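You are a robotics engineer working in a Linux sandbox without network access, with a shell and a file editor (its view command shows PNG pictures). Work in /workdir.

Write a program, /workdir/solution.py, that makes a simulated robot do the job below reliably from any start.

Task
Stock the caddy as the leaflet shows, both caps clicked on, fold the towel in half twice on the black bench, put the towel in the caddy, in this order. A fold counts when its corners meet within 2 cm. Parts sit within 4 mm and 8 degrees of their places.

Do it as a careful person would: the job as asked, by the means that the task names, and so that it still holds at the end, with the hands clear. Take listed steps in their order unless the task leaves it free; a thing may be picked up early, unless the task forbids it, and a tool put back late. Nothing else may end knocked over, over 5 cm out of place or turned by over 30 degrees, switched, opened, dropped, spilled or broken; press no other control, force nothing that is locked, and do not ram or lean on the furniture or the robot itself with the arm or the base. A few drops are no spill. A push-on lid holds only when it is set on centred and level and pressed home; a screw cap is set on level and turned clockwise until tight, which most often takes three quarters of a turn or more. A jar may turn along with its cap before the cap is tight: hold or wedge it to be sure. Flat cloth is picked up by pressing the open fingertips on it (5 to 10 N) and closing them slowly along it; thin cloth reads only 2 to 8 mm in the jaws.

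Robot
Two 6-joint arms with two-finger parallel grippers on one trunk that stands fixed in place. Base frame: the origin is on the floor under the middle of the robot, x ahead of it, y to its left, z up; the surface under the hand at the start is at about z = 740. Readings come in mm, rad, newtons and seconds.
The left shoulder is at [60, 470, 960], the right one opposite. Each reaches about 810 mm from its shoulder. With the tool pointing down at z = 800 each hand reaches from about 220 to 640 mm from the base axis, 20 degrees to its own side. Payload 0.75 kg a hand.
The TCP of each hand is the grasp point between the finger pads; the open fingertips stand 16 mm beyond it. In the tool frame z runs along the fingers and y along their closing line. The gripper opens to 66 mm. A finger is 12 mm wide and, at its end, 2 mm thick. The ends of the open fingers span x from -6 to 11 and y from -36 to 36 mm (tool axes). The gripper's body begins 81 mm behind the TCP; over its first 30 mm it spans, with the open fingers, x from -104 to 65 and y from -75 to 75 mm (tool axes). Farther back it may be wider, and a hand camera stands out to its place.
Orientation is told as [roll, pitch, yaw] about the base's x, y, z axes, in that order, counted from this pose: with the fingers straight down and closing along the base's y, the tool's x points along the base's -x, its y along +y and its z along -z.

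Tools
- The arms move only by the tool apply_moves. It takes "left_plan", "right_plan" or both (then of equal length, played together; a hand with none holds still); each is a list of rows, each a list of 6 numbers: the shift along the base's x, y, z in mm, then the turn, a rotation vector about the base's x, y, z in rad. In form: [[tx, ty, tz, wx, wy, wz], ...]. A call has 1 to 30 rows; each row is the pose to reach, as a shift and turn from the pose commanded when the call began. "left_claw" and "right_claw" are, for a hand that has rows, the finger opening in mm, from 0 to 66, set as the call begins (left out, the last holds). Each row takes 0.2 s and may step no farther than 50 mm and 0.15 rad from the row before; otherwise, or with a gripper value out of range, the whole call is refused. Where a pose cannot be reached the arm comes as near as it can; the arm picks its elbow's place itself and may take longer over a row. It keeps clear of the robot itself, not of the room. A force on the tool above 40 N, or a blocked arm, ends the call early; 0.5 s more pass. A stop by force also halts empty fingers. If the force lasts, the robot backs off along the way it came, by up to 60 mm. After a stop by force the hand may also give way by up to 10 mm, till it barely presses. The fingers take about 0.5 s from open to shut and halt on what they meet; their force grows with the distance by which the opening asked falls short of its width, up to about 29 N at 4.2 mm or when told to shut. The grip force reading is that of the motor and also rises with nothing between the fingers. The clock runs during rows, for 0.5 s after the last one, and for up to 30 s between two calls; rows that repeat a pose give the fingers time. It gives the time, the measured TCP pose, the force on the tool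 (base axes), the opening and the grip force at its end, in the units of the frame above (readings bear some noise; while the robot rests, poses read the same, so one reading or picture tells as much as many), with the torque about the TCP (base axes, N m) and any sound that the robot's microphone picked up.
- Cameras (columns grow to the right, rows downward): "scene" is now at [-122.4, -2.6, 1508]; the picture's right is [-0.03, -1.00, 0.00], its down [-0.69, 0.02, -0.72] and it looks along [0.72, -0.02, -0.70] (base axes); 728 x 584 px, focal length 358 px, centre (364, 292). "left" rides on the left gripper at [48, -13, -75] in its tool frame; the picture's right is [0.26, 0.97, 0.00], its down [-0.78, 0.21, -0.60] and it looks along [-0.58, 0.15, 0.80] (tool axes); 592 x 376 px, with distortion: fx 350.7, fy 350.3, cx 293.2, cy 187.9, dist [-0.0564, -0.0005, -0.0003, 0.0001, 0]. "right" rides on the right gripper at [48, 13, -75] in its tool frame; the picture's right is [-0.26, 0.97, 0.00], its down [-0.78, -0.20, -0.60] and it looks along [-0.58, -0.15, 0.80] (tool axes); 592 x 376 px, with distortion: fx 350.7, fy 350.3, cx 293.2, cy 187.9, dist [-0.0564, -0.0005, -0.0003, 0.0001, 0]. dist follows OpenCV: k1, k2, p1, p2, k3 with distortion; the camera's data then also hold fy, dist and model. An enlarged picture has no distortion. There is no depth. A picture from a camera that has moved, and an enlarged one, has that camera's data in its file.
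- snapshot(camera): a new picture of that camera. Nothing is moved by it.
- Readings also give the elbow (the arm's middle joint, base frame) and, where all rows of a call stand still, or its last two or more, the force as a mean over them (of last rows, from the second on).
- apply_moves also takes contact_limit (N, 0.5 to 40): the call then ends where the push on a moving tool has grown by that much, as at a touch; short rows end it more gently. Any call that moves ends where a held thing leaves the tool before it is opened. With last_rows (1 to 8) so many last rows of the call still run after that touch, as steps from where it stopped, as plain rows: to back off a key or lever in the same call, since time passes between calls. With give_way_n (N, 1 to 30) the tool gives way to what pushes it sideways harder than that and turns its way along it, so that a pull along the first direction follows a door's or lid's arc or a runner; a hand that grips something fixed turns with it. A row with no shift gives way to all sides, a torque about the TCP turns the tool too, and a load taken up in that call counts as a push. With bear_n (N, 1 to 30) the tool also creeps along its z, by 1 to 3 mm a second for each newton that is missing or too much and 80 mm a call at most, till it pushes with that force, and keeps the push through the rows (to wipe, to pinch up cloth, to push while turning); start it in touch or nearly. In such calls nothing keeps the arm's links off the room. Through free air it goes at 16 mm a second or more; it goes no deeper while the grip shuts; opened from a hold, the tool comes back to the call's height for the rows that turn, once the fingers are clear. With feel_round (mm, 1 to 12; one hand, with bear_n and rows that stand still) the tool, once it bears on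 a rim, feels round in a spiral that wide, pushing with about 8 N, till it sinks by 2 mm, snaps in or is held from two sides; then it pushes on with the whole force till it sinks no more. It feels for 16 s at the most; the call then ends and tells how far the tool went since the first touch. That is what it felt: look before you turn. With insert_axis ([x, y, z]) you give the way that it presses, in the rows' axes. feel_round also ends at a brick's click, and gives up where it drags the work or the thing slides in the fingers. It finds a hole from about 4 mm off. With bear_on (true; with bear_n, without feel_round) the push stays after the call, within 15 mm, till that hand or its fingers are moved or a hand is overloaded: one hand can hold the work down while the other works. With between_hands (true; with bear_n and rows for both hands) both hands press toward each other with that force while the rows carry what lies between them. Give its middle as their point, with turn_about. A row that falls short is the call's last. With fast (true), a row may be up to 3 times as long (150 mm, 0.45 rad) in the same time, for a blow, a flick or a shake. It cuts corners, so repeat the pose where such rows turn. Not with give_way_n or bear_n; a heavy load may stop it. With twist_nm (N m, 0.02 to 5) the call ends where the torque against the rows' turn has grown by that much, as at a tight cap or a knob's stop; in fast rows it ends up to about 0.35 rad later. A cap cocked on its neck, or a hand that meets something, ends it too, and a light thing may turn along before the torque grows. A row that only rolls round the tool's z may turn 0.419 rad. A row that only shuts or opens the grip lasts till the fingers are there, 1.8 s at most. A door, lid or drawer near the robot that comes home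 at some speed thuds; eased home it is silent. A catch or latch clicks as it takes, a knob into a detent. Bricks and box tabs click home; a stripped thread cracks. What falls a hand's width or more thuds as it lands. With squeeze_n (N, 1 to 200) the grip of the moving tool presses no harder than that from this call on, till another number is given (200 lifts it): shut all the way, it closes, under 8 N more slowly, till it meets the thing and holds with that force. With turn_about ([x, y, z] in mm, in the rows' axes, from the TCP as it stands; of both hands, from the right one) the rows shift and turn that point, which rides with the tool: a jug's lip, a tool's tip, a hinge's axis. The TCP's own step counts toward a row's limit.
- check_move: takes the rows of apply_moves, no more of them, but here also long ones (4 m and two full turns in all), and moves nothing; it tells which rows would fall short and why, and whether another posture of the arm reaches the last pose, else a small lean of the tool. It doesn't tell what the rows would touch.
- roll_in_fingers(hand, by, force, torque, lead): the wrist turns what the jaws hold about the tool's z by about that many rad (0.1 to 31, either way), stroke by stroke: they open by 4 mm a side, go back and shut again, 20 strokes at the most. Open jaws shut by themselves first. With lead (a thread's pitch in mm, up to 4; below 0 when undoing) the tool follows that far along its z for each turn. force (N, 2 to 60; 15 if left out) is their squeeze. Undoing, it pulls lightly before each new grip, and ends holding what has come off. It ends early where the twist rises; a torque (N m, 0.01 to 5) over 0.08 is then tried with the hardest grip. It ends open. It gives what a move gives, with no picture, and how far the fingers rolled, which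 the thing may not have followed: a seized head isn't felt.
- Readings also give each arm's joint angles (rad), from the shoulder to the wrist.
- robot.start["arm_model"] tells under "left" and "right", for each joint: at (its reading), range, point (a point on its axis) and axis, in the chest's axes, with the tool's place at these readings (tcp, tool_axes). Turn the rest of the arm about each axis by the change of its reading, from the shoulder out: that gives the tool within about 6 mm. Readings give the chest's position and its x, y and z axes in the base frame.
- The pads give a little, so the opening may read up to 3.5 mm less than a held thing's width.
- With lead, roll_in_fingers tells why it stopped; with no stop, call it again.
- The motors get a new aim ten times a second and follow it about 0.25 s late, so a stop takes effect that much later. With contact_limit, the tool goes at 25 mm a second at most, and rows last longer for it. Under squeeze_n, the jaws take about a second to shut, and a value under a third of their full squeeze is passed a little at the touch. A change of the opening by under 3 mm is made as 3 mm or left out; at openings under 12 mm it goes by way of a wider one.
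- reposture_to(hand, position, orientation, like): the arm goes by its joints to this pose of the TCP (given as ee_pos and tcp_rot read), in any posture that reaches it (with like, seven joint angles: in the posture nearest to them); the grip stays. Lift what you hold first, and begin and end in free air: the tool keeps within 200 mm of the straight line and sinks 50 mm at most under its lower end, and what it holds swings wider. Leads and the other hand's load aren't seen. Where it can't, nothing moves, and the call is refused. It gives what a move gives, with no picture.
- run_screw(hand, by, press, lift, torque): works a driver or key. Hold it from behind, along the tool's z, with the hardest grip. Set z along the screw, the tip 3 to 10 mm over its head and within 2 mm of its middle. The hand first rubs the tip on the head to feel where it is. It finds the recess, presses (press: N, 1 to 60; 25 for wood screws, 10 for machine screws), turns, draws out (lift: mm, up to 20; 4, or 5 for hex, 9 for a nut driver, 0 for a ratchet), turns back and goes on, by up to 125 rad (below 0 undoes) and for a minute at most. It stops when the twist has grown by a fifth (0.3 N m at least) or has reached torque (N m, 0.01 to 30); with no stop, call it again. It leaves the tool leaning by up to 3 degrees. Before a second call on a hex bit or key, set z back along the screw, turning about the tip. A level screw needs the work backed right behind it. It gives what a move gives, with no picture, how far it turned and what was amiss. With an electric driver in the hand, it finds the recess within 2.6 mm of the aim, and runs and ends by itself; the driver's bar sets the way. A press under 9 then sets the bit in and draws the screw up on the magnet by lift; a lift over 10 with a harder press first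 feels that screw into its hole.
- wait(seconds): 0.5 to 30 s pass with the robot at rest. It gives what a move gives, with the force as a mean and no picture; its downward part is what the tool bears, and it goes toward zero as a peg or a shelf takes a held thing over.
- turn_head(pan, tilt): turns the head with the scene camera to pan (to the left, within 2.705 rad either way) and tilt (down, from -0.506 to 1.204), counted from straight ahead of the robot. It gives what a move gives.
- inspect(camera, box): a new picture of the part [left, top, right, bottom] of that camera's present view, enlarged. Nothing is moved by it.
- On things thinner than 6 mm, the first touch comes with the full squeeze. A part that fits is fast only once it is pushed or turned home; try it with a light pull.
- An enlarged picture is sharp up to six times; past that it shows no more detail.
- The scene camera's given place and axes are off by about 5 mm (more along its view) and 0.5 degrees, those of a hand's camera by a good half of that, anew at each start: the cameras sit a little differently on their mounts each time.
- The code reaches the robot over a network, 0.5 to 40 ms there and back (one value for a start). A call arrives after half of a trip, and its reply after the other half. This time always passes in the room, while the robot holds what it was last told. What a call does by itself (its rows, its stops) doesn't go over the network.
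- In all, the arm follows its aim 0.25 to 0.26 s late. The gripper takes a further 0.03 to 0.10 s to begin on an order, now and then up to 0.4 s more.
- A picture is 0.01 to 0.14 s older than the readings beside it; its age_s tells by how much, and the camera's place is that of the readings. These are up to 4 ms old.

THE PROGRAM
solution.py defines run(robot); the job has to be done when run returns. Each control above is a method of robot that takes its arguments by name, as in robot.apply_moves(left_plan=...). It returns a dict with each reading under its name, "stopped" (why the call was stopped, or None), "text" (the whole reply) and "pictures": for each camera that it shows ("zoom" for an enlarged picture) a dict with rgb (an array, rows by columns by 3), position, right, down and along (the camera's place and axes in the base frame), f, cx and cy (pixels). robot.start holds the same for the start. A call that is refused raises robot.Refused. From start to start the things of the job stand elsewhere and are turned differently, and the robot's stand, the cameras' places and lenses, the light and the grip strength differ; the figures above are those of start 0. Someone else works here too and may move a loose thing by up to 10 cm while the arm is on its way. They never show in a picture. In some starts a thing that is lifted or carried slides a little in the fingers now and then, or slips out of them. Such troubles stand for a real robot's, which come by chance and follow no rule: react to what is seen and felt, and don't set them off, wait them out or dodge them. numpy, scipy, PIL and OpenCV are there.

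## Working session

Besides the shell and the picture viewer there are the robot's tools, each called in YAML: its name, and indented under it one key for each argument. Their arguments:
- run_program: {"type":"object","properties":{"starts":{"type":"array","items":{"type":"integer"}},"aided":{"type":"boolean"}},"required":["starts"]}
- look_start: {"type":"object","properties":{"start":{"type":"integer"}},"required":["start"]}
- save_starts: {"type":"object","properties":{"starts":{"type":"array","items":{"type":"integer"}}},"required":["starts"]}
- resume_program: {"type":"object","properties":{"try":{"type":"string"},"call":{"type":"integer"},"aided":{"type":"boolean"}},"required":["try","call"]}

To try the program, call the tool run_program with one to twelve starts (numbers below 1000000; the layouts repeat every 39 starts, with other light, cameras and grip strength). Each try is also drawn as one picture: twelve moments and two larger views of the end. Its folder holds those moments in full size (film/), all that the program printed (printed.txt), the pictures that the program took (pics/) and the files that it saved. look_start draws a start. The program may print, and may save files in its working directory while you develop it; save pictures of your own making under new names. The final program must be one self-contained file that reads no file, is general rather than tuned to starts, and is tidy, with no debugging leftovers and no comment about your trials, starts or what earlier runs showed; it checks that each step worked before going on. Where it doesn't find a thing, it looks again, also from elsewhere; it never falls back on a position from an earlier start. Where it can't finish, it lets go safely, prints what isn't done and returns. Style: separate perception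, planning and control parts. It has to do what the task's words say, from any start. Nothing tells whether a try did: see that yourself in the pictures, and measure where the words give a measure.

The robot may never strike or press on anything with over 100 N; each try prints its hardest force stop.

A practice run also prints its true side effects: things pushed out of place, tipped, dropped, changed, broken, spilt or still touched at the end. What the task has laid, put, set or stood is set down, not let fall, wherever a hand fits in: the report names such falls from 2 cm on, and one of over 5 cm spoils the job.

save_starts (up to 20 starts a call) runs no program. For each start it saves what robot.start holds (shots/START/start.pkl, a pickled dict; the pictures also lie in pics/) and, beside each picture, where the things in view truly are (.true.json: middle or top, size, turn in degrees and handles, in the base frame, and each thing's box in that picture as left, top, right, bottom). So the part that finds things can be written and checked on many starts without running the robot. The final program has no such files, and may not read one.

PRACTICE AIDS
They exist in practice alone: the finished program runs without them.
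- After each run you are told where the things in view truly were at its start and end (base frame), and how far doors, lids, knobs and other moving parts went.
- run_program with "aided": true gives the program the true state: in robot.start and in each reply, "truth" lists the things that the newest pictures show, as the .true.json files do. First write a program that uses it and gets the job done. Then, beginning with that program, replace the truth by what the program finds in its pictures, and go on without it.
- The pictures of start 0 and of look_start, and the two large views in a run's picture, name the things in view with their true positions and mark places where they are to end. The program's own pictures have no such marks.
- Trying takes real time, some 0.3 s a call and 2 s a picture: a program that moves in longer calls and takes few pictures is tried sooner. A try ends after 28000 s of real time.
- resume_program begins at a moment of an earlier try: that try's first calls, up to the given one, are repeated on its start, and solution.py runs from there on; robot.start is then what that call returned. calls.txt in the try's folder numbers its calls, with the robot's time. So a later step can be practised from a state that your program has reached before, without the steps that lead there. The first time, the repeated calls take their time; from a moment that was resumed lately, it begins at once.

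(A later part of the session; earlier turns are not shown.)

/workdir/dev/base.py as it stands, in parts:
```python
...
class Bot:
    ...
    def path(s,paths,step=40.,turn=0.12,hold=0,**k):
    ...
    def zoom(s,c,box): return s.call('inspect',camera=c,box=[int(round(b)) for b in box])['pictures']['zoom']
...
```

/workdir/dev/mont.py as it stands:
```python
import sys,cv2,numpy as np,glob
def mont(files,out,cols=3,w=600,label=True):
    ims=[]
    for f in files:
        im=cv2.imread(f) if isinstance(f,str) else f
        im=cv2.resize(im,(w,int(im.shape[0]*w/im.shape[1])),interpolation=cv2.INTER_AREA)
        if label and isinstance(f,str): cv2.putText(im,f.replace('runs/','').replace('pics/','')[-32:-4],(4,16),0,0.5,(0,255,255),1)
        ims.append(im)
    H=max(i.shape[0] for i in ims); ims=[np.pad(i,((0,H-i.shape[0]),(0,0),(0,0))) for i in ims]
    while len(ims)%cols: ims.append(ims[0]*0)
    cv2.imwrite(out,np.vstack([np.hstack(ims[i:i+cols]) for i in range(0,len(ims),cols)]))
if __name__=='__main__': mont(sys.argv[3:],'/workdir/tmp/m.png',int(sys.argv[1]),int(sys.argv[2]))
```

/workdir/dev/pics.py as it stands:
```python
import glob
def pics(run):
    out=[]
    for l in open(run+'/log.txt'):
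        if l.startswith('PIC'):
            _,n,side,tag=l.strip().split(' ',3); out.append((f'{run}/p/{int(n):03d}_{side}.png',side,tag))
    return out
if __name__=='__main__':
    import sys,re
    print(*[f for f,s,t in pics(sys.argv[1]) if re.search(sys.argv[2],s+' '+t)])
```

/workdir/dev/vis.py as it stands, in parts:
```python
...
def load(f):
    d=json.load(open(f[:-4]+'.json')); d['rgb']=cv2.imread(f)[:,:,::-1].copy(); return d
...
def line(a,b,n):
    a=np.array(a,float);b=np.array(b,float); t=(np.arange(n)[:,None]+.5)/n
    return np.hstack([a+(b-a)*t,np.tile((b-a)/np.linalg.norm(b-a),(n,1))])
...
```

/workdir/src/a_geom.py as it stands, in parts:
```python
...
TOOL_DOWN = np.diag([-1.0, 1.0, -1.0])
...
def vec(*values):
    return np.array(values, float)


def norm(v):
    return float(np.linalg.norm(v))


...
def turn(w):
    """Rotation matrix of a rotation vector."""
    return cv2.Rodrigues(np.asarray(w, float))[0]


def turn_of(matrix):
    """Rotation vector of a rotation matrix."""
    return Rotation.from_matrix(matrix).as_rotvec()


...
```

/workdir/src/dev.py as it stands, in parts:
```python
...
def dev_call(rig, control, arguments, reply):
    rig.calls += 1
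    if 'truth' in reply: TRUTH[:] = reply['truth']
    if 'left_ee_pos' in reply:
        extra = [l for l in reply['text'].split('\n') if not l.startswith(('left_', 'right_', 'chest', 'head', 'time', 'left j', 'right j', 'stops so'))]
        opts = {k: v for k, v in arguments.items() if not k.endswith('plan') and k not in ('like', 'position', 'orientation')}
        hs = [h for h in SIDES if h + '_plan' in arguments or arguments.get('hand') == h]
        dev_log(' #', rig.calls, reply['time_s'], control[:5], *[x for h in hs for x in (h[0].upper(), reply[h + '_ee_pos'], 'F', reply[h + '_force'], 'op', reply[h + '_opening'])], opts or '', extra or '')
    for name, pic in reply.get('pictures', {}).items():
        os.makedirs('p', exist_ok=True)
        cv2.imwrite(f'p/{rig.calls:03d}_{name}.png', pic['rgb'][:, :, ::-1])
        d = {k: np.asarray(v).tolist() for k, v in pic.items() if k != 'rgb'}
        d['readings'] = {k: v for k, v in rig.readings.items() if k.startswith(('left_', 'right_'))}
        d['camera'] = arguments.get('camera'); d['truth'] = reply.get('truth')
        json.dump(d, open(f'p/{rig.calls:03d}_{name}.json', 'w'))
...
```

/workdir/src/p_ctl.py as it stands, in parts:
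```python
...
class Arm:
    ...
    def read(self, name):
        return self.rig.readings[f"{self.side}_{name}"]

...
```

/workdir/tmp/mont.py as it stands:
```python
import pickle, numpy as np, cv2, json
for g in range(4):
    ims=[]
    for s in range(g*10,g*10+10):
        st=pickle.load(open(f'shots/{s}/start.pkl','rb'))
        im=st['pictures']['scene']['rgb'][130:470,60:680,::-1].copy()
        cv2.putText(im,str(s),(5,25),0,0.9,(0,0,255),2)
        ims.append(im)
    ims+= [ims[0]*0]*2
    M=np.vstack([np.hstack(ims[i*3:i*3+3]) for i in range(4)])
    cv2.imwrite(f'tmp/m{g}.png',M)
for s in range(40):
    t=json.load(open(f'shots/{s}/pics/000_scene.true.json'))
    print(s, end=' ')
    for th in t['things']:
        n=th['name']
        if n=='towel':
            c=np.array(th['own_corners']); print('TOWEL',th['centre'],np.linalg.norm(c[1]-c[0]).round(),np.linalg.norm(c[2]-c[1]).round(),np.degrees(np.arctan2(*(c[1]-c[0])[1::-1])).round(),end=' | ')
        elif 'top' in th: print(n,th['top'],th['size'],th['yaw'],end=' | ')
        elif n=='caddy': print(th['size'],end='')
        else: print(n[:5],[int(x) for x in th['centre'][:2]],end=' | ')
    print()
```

View /workdir/tmp/m2.png

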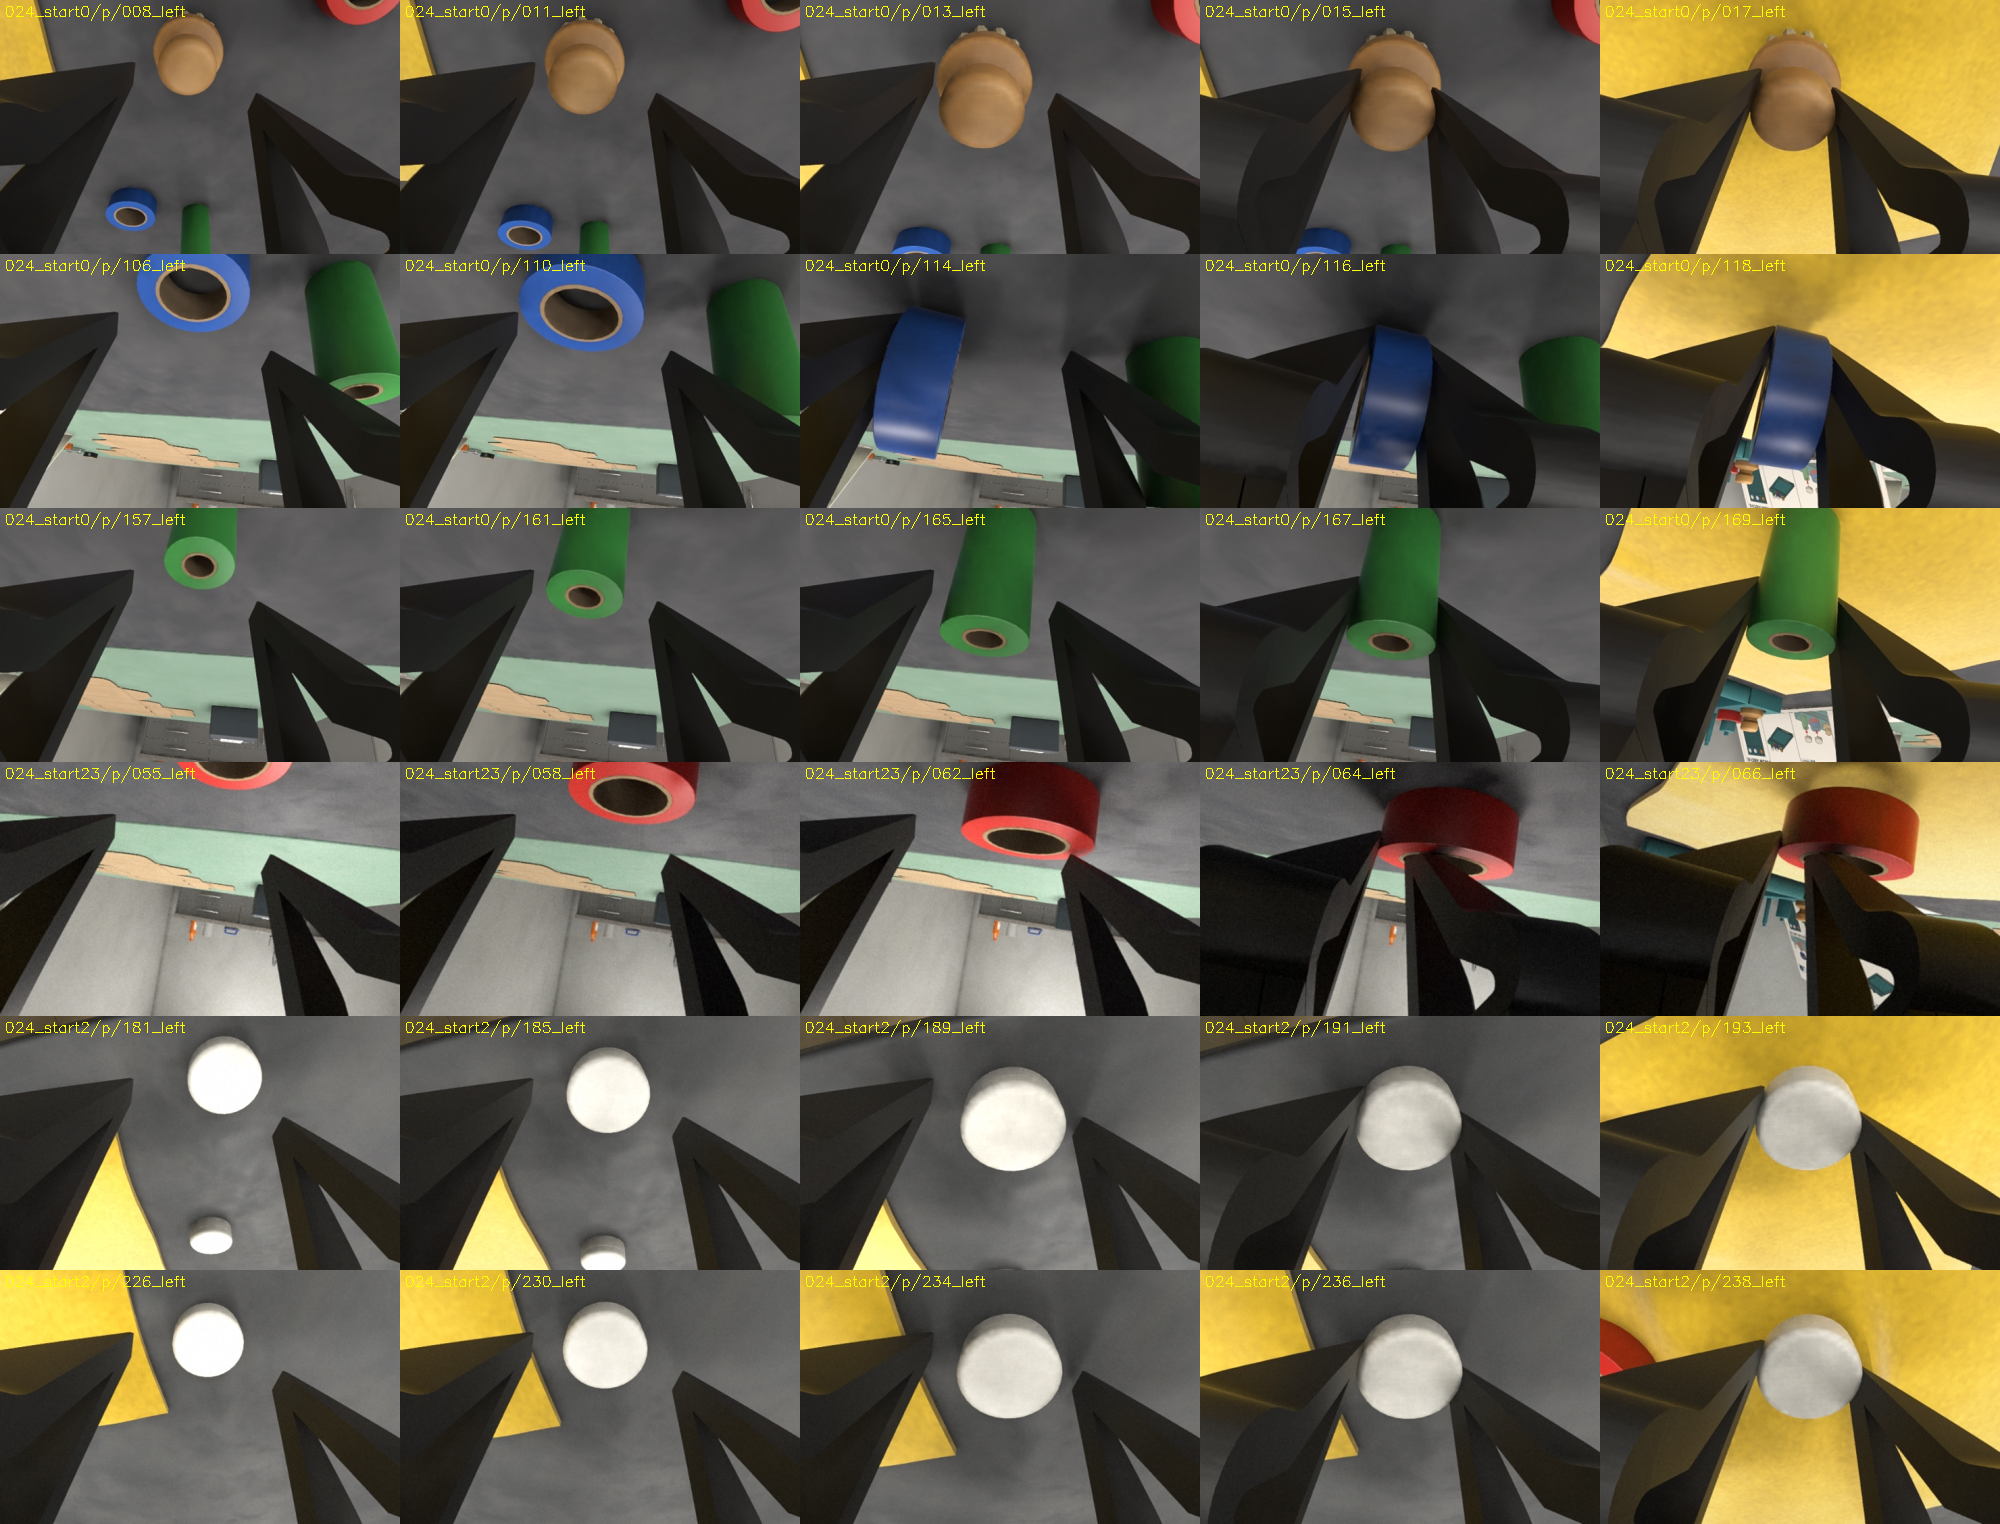

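```bash
cd /workdir; grep -h -n "left the tool\|thud\|RES lost" runs/024_*/log.txt | cut -c1-330 | head -20; python3 - <<'EOF'
import json,glob,numpy as np
for s in (13,32):
    last=None
    for f in sorted(glob.glob(f'runs/024_start{s}/p/*.json')):
        d=json.load(open(f))
        for t in d['truth'] or []:
            if t['name']=='blue tape roll' and t['centre']!=last: last=t['centre']; print(s,f[-18:],last,d['readings']['left_ee_pos'])
EOF
grep -A14 "blue tape roll hover" runs/024_start13/log.txt | head -30 | cut -c1-200;  grep -B6 "left blue tape roll hover" runs/024_start13/log.txt | cut -c1-200
```

```text
133:RES lost
92: # 80 99.7 apply R [392.2, -190.9, 824.2] F [1.6, 1.1, 0.4] op 0.0  ['stopped in row 8 (right hand): the held thing left the tool; the commanded pose is now the measured one']
94:RES lost
132:RES lost
13 3/p/004_scene.json [441.0, 251.0, 749.0] [299.2, 559.4, 1000.6]
13 13/p/100_left.json [478.0, 279.0, 749.0] [443.2, 249.9, 806.3]
13 13/p/104_left.json [509.0, 302.0, 749.0] [478.4, 280.2, 784.8]
13 13/p/108_left.json [516.0, 299.0, 750.0] [487.9, 276.6, 774.2]
13 13/p/110_left.json [513.0, 276.0, 750.0] [494.9, 284.8, 773.2]
13 13/p/112_left.json [506.0, 271.0, 749.0] [444.9, 31.3, 791.3]
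32 2/p/004_scene.json [441.0, 380.0, 749.0] [300.3, 560.2, 999.2]
32 32/p/101_left.json [430.0, 425.0, 749.0] [443.8, 379.3, 807.5]
32 32/p/103_left.json [424.0, 449.0, 749.0] [431.9, 424.9, 784.6]
32 32/p/107_left.json [433.0, 449.0, 750.0] [440.6, 424.7, 775.1]
32 32/p/109_left.json [435.0, 438.0, 749.0] [442.9, 421.3, 775.0]
32 32/p/111_left.json [432.0, 439.0, 749.0] [338.7, -9.3, 773.5]
PIC 100 left blue tape roll hover
 # 101 128.6 apply L [480.8, 277.0, 784.4] F [-7.8, 3.4, 2.1] op 66.1  
 # 102 129.3 apply L [481.4, 278.2, 783.7] F [8.4, -4.4, -4.3] op 66.1  
 # 103 130.0 apply L [478.4, 280.2, 784.8] F [5.4, -2.7, -4.4] op 66.1  
settled 2 [2.4]
PIC 104 left blue tape roll near
 # 105 131.1 apply L [484.7, 278.2, 774.5] F [-10.6, 5.3, 24.4] op 65.8  
 # 106 132.1 apply L [487.7, 276.7, 774.3] F [-9.2, 5.0, 31.3] op 65.8  
 # 107 133.2 apply L [487.9, 276.6, 774.2] F [-9.5, 4.8, 36.2] op 66.1  
settled 2 [16.83]
PIC 108 left blue tape roll open
 # 109 134.3 apply L [494.9, 284.8, 773.2] F [-7.3, 9.0, 31.6] op 0.0 {'left_claw': 0.0} 
PIC 110 left blue tape roll shut
RES g l blu [4.77, -0.28, 15.0] [7.97, -1.88, 14.7] [14.97, 6.32, 13.7] 0.0
 # 111 137.4 apply L [444.9, 31.3, 791.3] F [-0.2, -0.6, 2.8] op 0.0  
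 # 95 120.7 repos R [611.1, -386.0, 874.2] F [10.7, 1.1, -1.7] op 66.1 {'hand': 'right'} 
 # 96 122.2 apply R [549.9, -391.6, 885.5] F [11.2, 0.6, -0.2] op 66.1  
PIC 97 right red tape roll after
RES in red tape roll [160.0, -5.0, 39.0] 0 [770.0, 789.0]
 # 98 125.0 apply R [330.9, -250.2, 949.0] F [6.9, 5.0, -0.3] op 66.1  
 # 99 127.1 apply L [443.2, 249.9, 806.3] F [1.7, -0.8, 2.6] op 66.1 {'left_claw': 66} 
PIC 100 left blue tape roll hover
```

```bash
cd /workdir; ls runs/024_start10/p | grep zoom | grep png | tr '\n' ' '; python3 - <<'EOF'
import cv2,glob,numpy as np,sys
sys.path.insert(0,'dev'); from mont import mont
f=sorted(glob.glob('runs/024_start10/p/*zoom.png')); print([cv2.imread(x).shape for x in f])
g=sorted(glob.glob('runs/024_start13/p/*zoom.png'))
mont([f[2],f[3],f[5],f[6],f[-1],g[-1]],'tmp/m.png',3,640)
EOF
```

```text
005_zoom.png 006_zoom.png 021_zoom.png 069_zoom.png 111_zoom.png 154_zoom.png 206_zoom.png 252_zoom.png 281_zoom.png [(584, 728, 3), (584, 728, 3), (584, 728, 3), (584, 728, 3), (584, 728, 3), (584, 728, 3), (584, 728, 3), (584, 728, 3), (584, 728, 3)]
```

View /workdir/tmp/m.png

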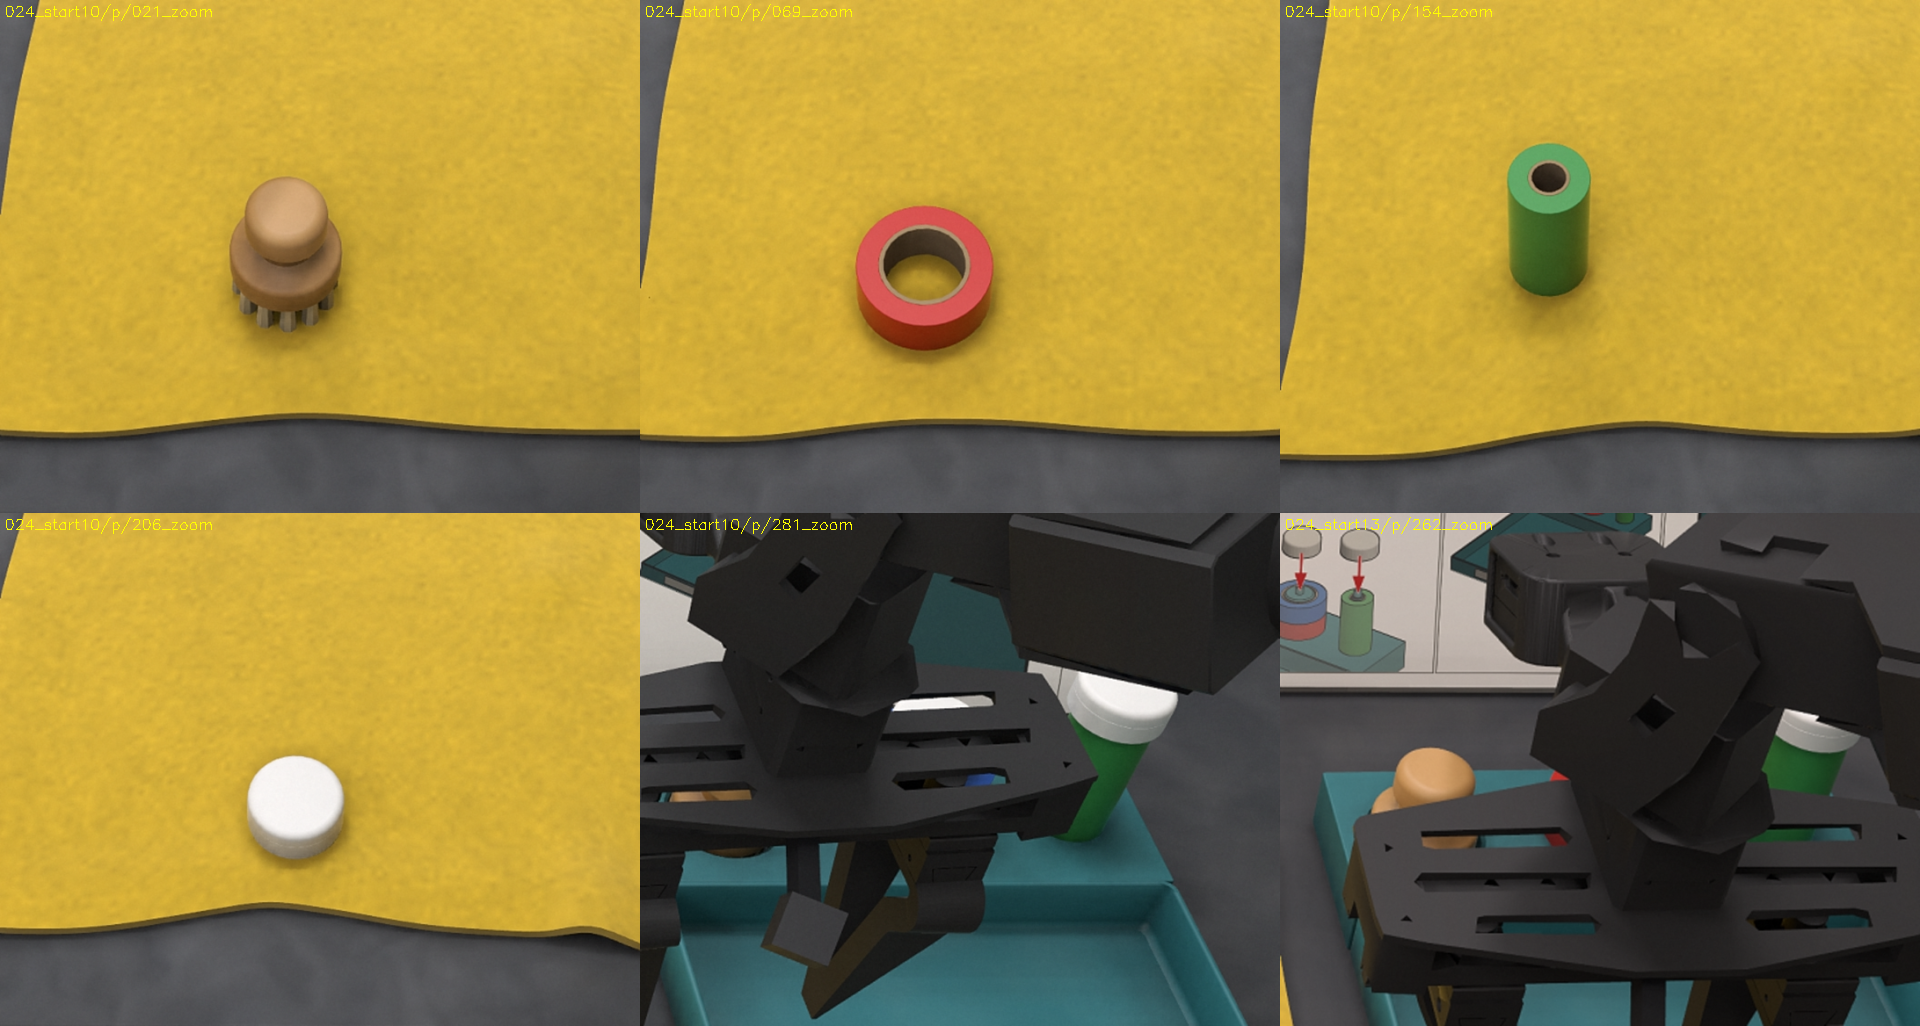

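```bash
cd /workdir; cat > src/b_view.py <<'EOF'
# ======================================================================
# Perception
# ======================================================================

class View:
    """A picture together with its camera."""

    def __init__(self, picture, balance=(1.0, 1.0, 1.0)):
        self.eye = np.array(picture["position"], float)
        self.axes = turn(turn_of(np.array([picture["right"], picture["down"], picture["along"]], float).T))
        self.focal = vec(picture["f"], picture.get("fy", picture["f"]))
        self.centre = vec(picture["cx"], picture["cy"])
        self.bend = np.array(picture.get("dist", [0.0, 0.0]), float)[:2]
        self.size = np.array(picture["rgb"].shape[1::-1])
        self.rgb = cv2.GaussianBlur(picture["rgb"].astype(np.float32) * np.float32(balance), (0, 0), 0.8)
        self.tones = np.sqrt(self.rgb + 4)
        self.hue, self.saturation, self.value = cv2.split(cv2.cvtColor(self.rgb, cv2.COLOR_RGB2HSV))
        self.hidden = np.zeros(self.hue.shape, np.float32)

    def swell(self, flat):
        square = np.minimum((flat ** 2).sum(-1, keepdims=True), 2.5)
        return 1 + self.bend[0] * square + self.bend[1] * square ** 2

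    def project(self, points):
        local = (np.asarray(points, float) - self.eye) @ self.axes
        flat = local[..., :2] / np.maximum(local[..., 2:], 1.0)
        return flat * self.swell(flat) * self.focal + self.centre

    def rays(self, pixels):
        flat = bent = (np.asarray(pixels, float) - self.centre) / self.focal
        for _ in range(4):
            flat = bent / self.swell(flat)
        return np.concatenate([flat, np.ones_like(flat[..., :1])], -1) @ self.axes.T

    def at_level(self, pixels, z):
        """Where the rays through these pixels meet a level plane."""
        rays = self.rays(pixels)
        return self.eye + rays * (z - self.eye[2]) / np.minimum(rays[..., 2:], -1e-3)

    def scale(self, point):
        """Pixels to a mm at this point."""
        return self.focal[0] / max((point - self.eye) @ self.axes[:, 2], 20.0)

    def shows(self, pixels, margin=3):
        return ((pixels > margin) & (pixels < self.size - margin)).all(-1)

    @staticmethod
    def sample(image, pixels):
        grid = (pixels - 0.5).astype(np.float32).reshape(len(pixels), -1, 2)
        values = cv2.remap(image, grid, None, cv2.INTER_LINEAR, borderMode=cv2.BORDER_REPLICATE)
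        return values.reshape(pixels.shape[:-1] + image.shape[2:])

    def tint(self, low, high, least_saturation, least_value=22.0):
        """From 0 to 1, how well each pixel's hue lies between low and high degrees."""
        away = np.abs((self.hue - (low + high) / 2 + 180) % 360 - 180) - (high - low) / 2
        return (np.clip(0.5 - away / 4, 0, 1) * np.clip(0.5 + (self.saturation - least_saturation) / 0.1, 0, 1)
                * np.clip(0.5 + (self.value - least_value) / 10, 0, 1))


EOF
cat > dev/common.py <<'EOF'
import sys,json,glob,re,pickle,time
sys.path.insert(0,'/workdir/dev')
from mont import mont
from pics import pics
import numpy as np,cv2
np.set_printoptions(precision=2,suppress=True,linewidth=200)
def src(*names):
    g={}
    for n in names: exec(compile(open(f'/workdir/src/{n}.py').read(),n,'exec'),g)
    g.setdefault('dev_log',lambda *a:None)
    return g
def load(f):
    d=json.load(open(f[:-4]+'.json')); d['rgb']=cv2.imread(f)[:,:,::-1].copy(); return d
def dots(v,P,im=None,col=(0,255,255),sc=2,px=False):
    if im is None: im=cv2.resize(np.clip(v.rgb[:,:,::-1]*1.3,0,255).astype(np.uint8),None,fx=sc,fy=sc,interpolation=cv2.INTER_CUBIC)
    for u in (P if px else v.project(P)):
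        if abs(u).max()<3000: cv2.circle(im,(int((u[0]*sc-.5)*16),int((u[1]*sc-.5)*16)),24,col,-1,cv2.LINE_AA,4)
    return im
EOF
cat > tmp/col.py <<'EOF'
import sys; sys.path.insert(0,'dev')
from common import *
globals().update(src('a_geom','b_view'))
# grey reference and towel colour for each camera in each start
rows=[]
for s in range(40):
    S=pickle.load(open(f'shots/{s}/start.pkl','rb')); o=[]
    for c in ('scene','left','right'):
        v=View(S['pictures'][c]); g=v.rgb[(v.saturation<.2)&(v.value>35)&(v.value<120)]
        y=(v.hue>38)&(v.hue<62)&(v.saturation>.45)&(v.value>100)
        m=np.median(g,0); o+=[m[0]/m[1],m[2]/m[1],np.median(v.hue[y]) if y.sum()>500 else np.nan,np.median(v.saturation[y]) if y.sum()>500 else np.nan,np.median(v.value[y]) if y.sum()>500 else np.nan]
    rows.append(o)
rows=np.array(rows); print(np.nanpercentile(rows,[0,10,50,90,100],axis=0))
S=pickle.load(open(f'shots/0/start.pkl','rb')); print({k:v for k,v in S['pictures']['left'].items() if k!='rgb'})
st={}
for run in glob.glob('runs/024_*'):
    for f,side,tag in pics(run):
        if not tag.endswith(('near','open')): continue
        d=load(f); v=View(d); n=tag.rsplit(' ',1)[0]
        T=[t for t in d['truth'] if t['name']==n and t['tilt']<5]
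        if not T: continue
        t=min(T,key=lambda t:norm(np.array(t['centre'])-d['readings'][side+'_ee_pos'])); b=[int(x) for x in t['box']]
        w,h=b[2]-b[0],b[3]-b[1]
        m=np.zeros(v.hue.shape,np.uint8); cv2.ellipse(m,((b[0]+b[2])//2,(b[1]+b[3])//2),(int(w*.4),int(h*.42)),0,0,360,1,-1)
        m=(m>0)&(v.value>25)
        if 'tape' in n or 'bag' in n: m&=v.saturation>.45
        if m.sum()<100: continue
        hu=(v.hue[m]+60)%360-60
        st.setdefault((n,side),[]).append(np.r_[np.percentile(hu,[10,50,90]),np.percentile(v.saturation[m],[10,50,90]),np.percentile(v.value[m],[10,50,90])])
for k,a in sorted(st.items()): print(k,len(a)); print(np.percentile(a,[0,100],axis=0))
EOF
python3 tmp/col.py
```

```text
[[  0.95   0.91  40.3    0.67 172.2    0.9    0.91  41.82   0.69 166.03   0.9    0.93  41.77   0.68 173.1 ]
 [  0.98   0.95  42.81   0.68 187.95   0.96   0.96  44.42   0.71 192.95   0.95   0.95  43.84   0.72 185.09]
 [  1.01   1.    45.59   0.72 215.07   1.02   1.    45.91   0.74 216.88   0.99   1.01  45.86   0.74 214.8 ]
 [  1.06   1.03  47.88   0.75 234.86   1.05   1.05  48.27   0.77 247.02   1.03   1.05  48.39   0.77 237.38]
 [  1.11   1.07  49.61   0.76 253.03   1.08   1.08  53.78   0.78 253.96   1.08   1.11  51.58   0.79 248.67]]
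{'position': array([ 283.8,  700.4, 1110.4]), 'right': array([-0.26,  0.97, -0.01]), 'down': array([0.79, 0.22, 0.58]), 'along': array([ 0.56,  0.14, -0.82]), 'f': 350.7, 'cx': 293.2, 'cy': 187.9, 'fy': 350.3, 'dist': array([-0.06, -0.  , -0.  ,  0.  ,  0.  ]), 'model': 'radial', 'age_s': 0.033}Traceback (most recent call last):
  File "/workdir/tmp/col.py", line 22, in <module>
    t=min(T,key=lambda t:norm(np.array(t['centre'])-d['readings'][side+'_ee_pos'])); b=[int(x) for x in t['box']]
                                                                                                        ~^^^^^^^
KeyError: 'box'
```

```bash
cd /workdir; python3 - <<'EOF'
import json
d=json.load(open('runs/024_start10/p/027_right.json')); print({k:v for k,v in d.items() if k not in('truth','readings')}); print([t for t in d['truth'] if 'brush' in t['name']])
EOF
sed -i "s/; b=\[int(x) for x in t\['box'\]\]/; c=np.array(t['centre']); u=v.project(c+[0,0,t['size'][2]*.3]); q=v.scale(c)*t['size'][0]*.5; b=[int(x) for x in (*(u-q),*(u+q))]/; s/for s in range(40)/for s in range(1)/" tmp/col.py; python3 tmp/col.py | tail -31
```

```text
{'position': [299.9, -37.0, 899.4], 'right': [-0.6983, 0.7158, -0.0019], 'down': [0.573, 0.5606, 0.5978], 'along': [0.429, 0.4164, -0.8016], 'f': 350.7, 'cx': 293.2, 'cy': 187.9, 'fy': 350.3, 'dist': [-0.0564, -0.0005, -0.0003, 0.0001, 0.0], 'model': 'radial', 'age_s': 0.045, 'camera': 'right'}
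[{'name': 'round brush', 'centre': [335.0, -6.0, 773.0], 'size': [44.0, 44.0, 56.0], 'yaw': 154.0, 'tilt': 0, 'foot_top_z': [745.0, 801.0]}]
{'position': array([ 283.8,  700.4, 1110.4]), 'right': array([-0.26,  0.97, -0.01]), 'down': array([0.79, 0.22, 0.58]), 'along': array([ 0.56,  0.14, -0.82]), 'f': 350.7, 'cx': 293.2, 'cy': 187.9, 'fy': 350.3, 'dist': array([-0.06, -0.  , -0.  ,  0.  ,  0.  ]), 'model': 'radial', 'age_s': 0.033}
('blue tape roll', 'left') 13
[[ 28.11  31.44 220.96   0.46   0.5    0.55  28.06  34.88 160.04]
 [220.48 222.6  223.89   0.51   0.64   0.76 184.48 208.7  227.31]]
('blue tape roll', 'right') 8
[[ 32.26  43.41 220.19   0.49   0.66   0.82  28.69  73.49 117.58]
 [ 37.59  47.06 223.44   0.56   0.71   0.87  40.1  121.   164.57]]
('peg cap', 'left') 28
[[-14.73  30.87  33.76   0.     0.     0.01  68.58 182.85 197.63]
 [184.13 194.56 241.06   0.07   0.08   0.08 253.73 254.65 254.95]]
('peg cap', 'right') 26
[[ 27.61  31.94  36.47   0.01   0.01   0.03  83.34 124.28 139.9 ]
 [ 61.3  219.12 255.11   0.08   0.09   0.72 210.46 222.61 237.49]]
('red tape roll', 'left') 14
[[ -0.86   1.29   7.88   0.47   0.54   0.71  30.9   69.95 157.9 ]
 [  2.83   8.84  32.64   0.56   0.78   0.85 189.74 226.34 248.63]]
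('red tape roll', 'right') 14
[[  0.37  12.63  42.69   0.49   0.69   0.77  29.06  75.93 133.34]
 [  2.78  36.75  46.85   0.58   0.8    0.87  36.8  117.99 188.27]]
('round brush', 'left') 14
[[  7.51  30.65  31.52   0.03   0.4    0.5   68.11 129.57 162.47]
 [ 35.21  36.56  37.44   0.45   0.51   0.62 159.67 200.16 219.64]]
('round brush', 'right') 14
[[ 29.19  30.42  33.06   0.38   0.47   0.64  51.15  81.73 118.03]
 [ 33.47  34.89  48.01   0.48   0.55   0.76 113.36 153.96 219.31]]
('waste bag roll', 'left') 14
[[ 28.06  31.66 120.04   0.46   0.48   0.51  27.37  38.44  95.06]
 [127.49 128.37 129.46   0.53   0.6    0.62 170.07 173.86 184.2 ]]
('waste bag roll', 'right') 14
[[ 30.92  85.02 119.31   0.46   0.5    0.59  31.91  55.22  73.3 ]
 [ 79.16 125.84 126.73   0.5    0.75   0.78  82.77 119.33 126.78]]
numpy/lib/_nanfunctions_impl.py:1617: RuntimeWarning: All-NaN slice encountered
  return fnb._ureduce(a,
```

```bash
cd /workdir; python3 - <<'EOF'
import sys; sys.path.insert(0,'dev')
from common import *
globals().update(src('a_geom','b_view'))
ims=[]
for f in ['runs/024_start10/p/071_right.png','runs/024_start10/p/166_right.png','runs/024_start0/p/017_left.png','runs/024_start23/p/066_left.png']:
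    d=load(f); side=d['camera']; print(d['readings'][side+'_opening'])
    im=cv2.resize((255*(d['rgb'][:,:,::-1]/255.)**.6).astype(np.uint8),None,fx=1.6,fy=1.6)
    for x in range(0,592,50): cv2.line(im,(int(x*1.6),0),(int(x*1.6),602),(255,0,0),1); cv2.putText(im,str(x),(int(x*1.6)+2,12),0,.45,(255,0,0))
    for y in range(0,376,50): cv2.line(im,(0,int(y*1.6)),(947,int(y*1.6)),(255,0,0),1); cv2.putText(im,str(y),(2,int(y*1.6)+12),0,.45,(255,0,0))
    ims.append(im)
mont(ims,'tmp/m.png',2,947)
# finger tip variation over starts
for run in sorted(glob.glob('runs/024_*')):
    for f,side,tag in pics(run):
        if side=='right' and tag=='red tape roll hover':
            d=load(f); v=View(d); m=(v.value<60).astype(np.uint8); m=cv2.morphologyEx(m,cv2.MORPH_OPEN,np.ones((2,2)))
            n,lab=cv2.connectedComponents(m); o=[]
            for seed,dirn in(((60,250),(1,-1)),((520,200),(-1,-1))):
                ys,xs=np.nonzero(lab==lab[seed[1],seed[0]]); k=np.argmax(xs*dirn[0]+ys*dirn[1]*1.5); o.append((xs[k],ys[k]))
            rd=d['readings']; r=Rotation.from_euler('xyz',rd['right_tcp_rot']).as_matrix()@TOOL_DOWN
            print(run,np.array(o).ravel(),rd['right_opening'],d['f'],d['cx'],d['cy'],r.T@(v.eye-rd['right_ee_pos']))
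EOF
```

```text
65.8
30.8
30.4
11.9
runs/024_start0 [177 145 403  88] 66.0 350.7 293.2 187.9 [ 48.92  12.88 -74.56]
runs/024_start10 [175 148 425   0] 65.8 350.7 293.2 187.9 [ 47.42  13.4  -74.96]
runs/024_start13 [168 150 404  91] 66.1 350.7 293.2 187.9 [ 47.05  13.02 -74.83]
runs/024_start2 [172 148 391  93] 65.9 350.7 293.2 187.9 [ 47.64  13.32 -75.14]
runs/024_start23 [182 153 427  94] 65.5 350.7 293.2 187.9 [ 48.89  12.79 -74.82]
runs/024_start32 [176 150 407  94] 66.0 350.7 293.2 187.9 [ 48.61  13.38 -74.9 ]
runs/024_start4 [164 141 394  82] 66.0 350.7 293.2 187.9 [ 47.51  12.28 -74.66]
```

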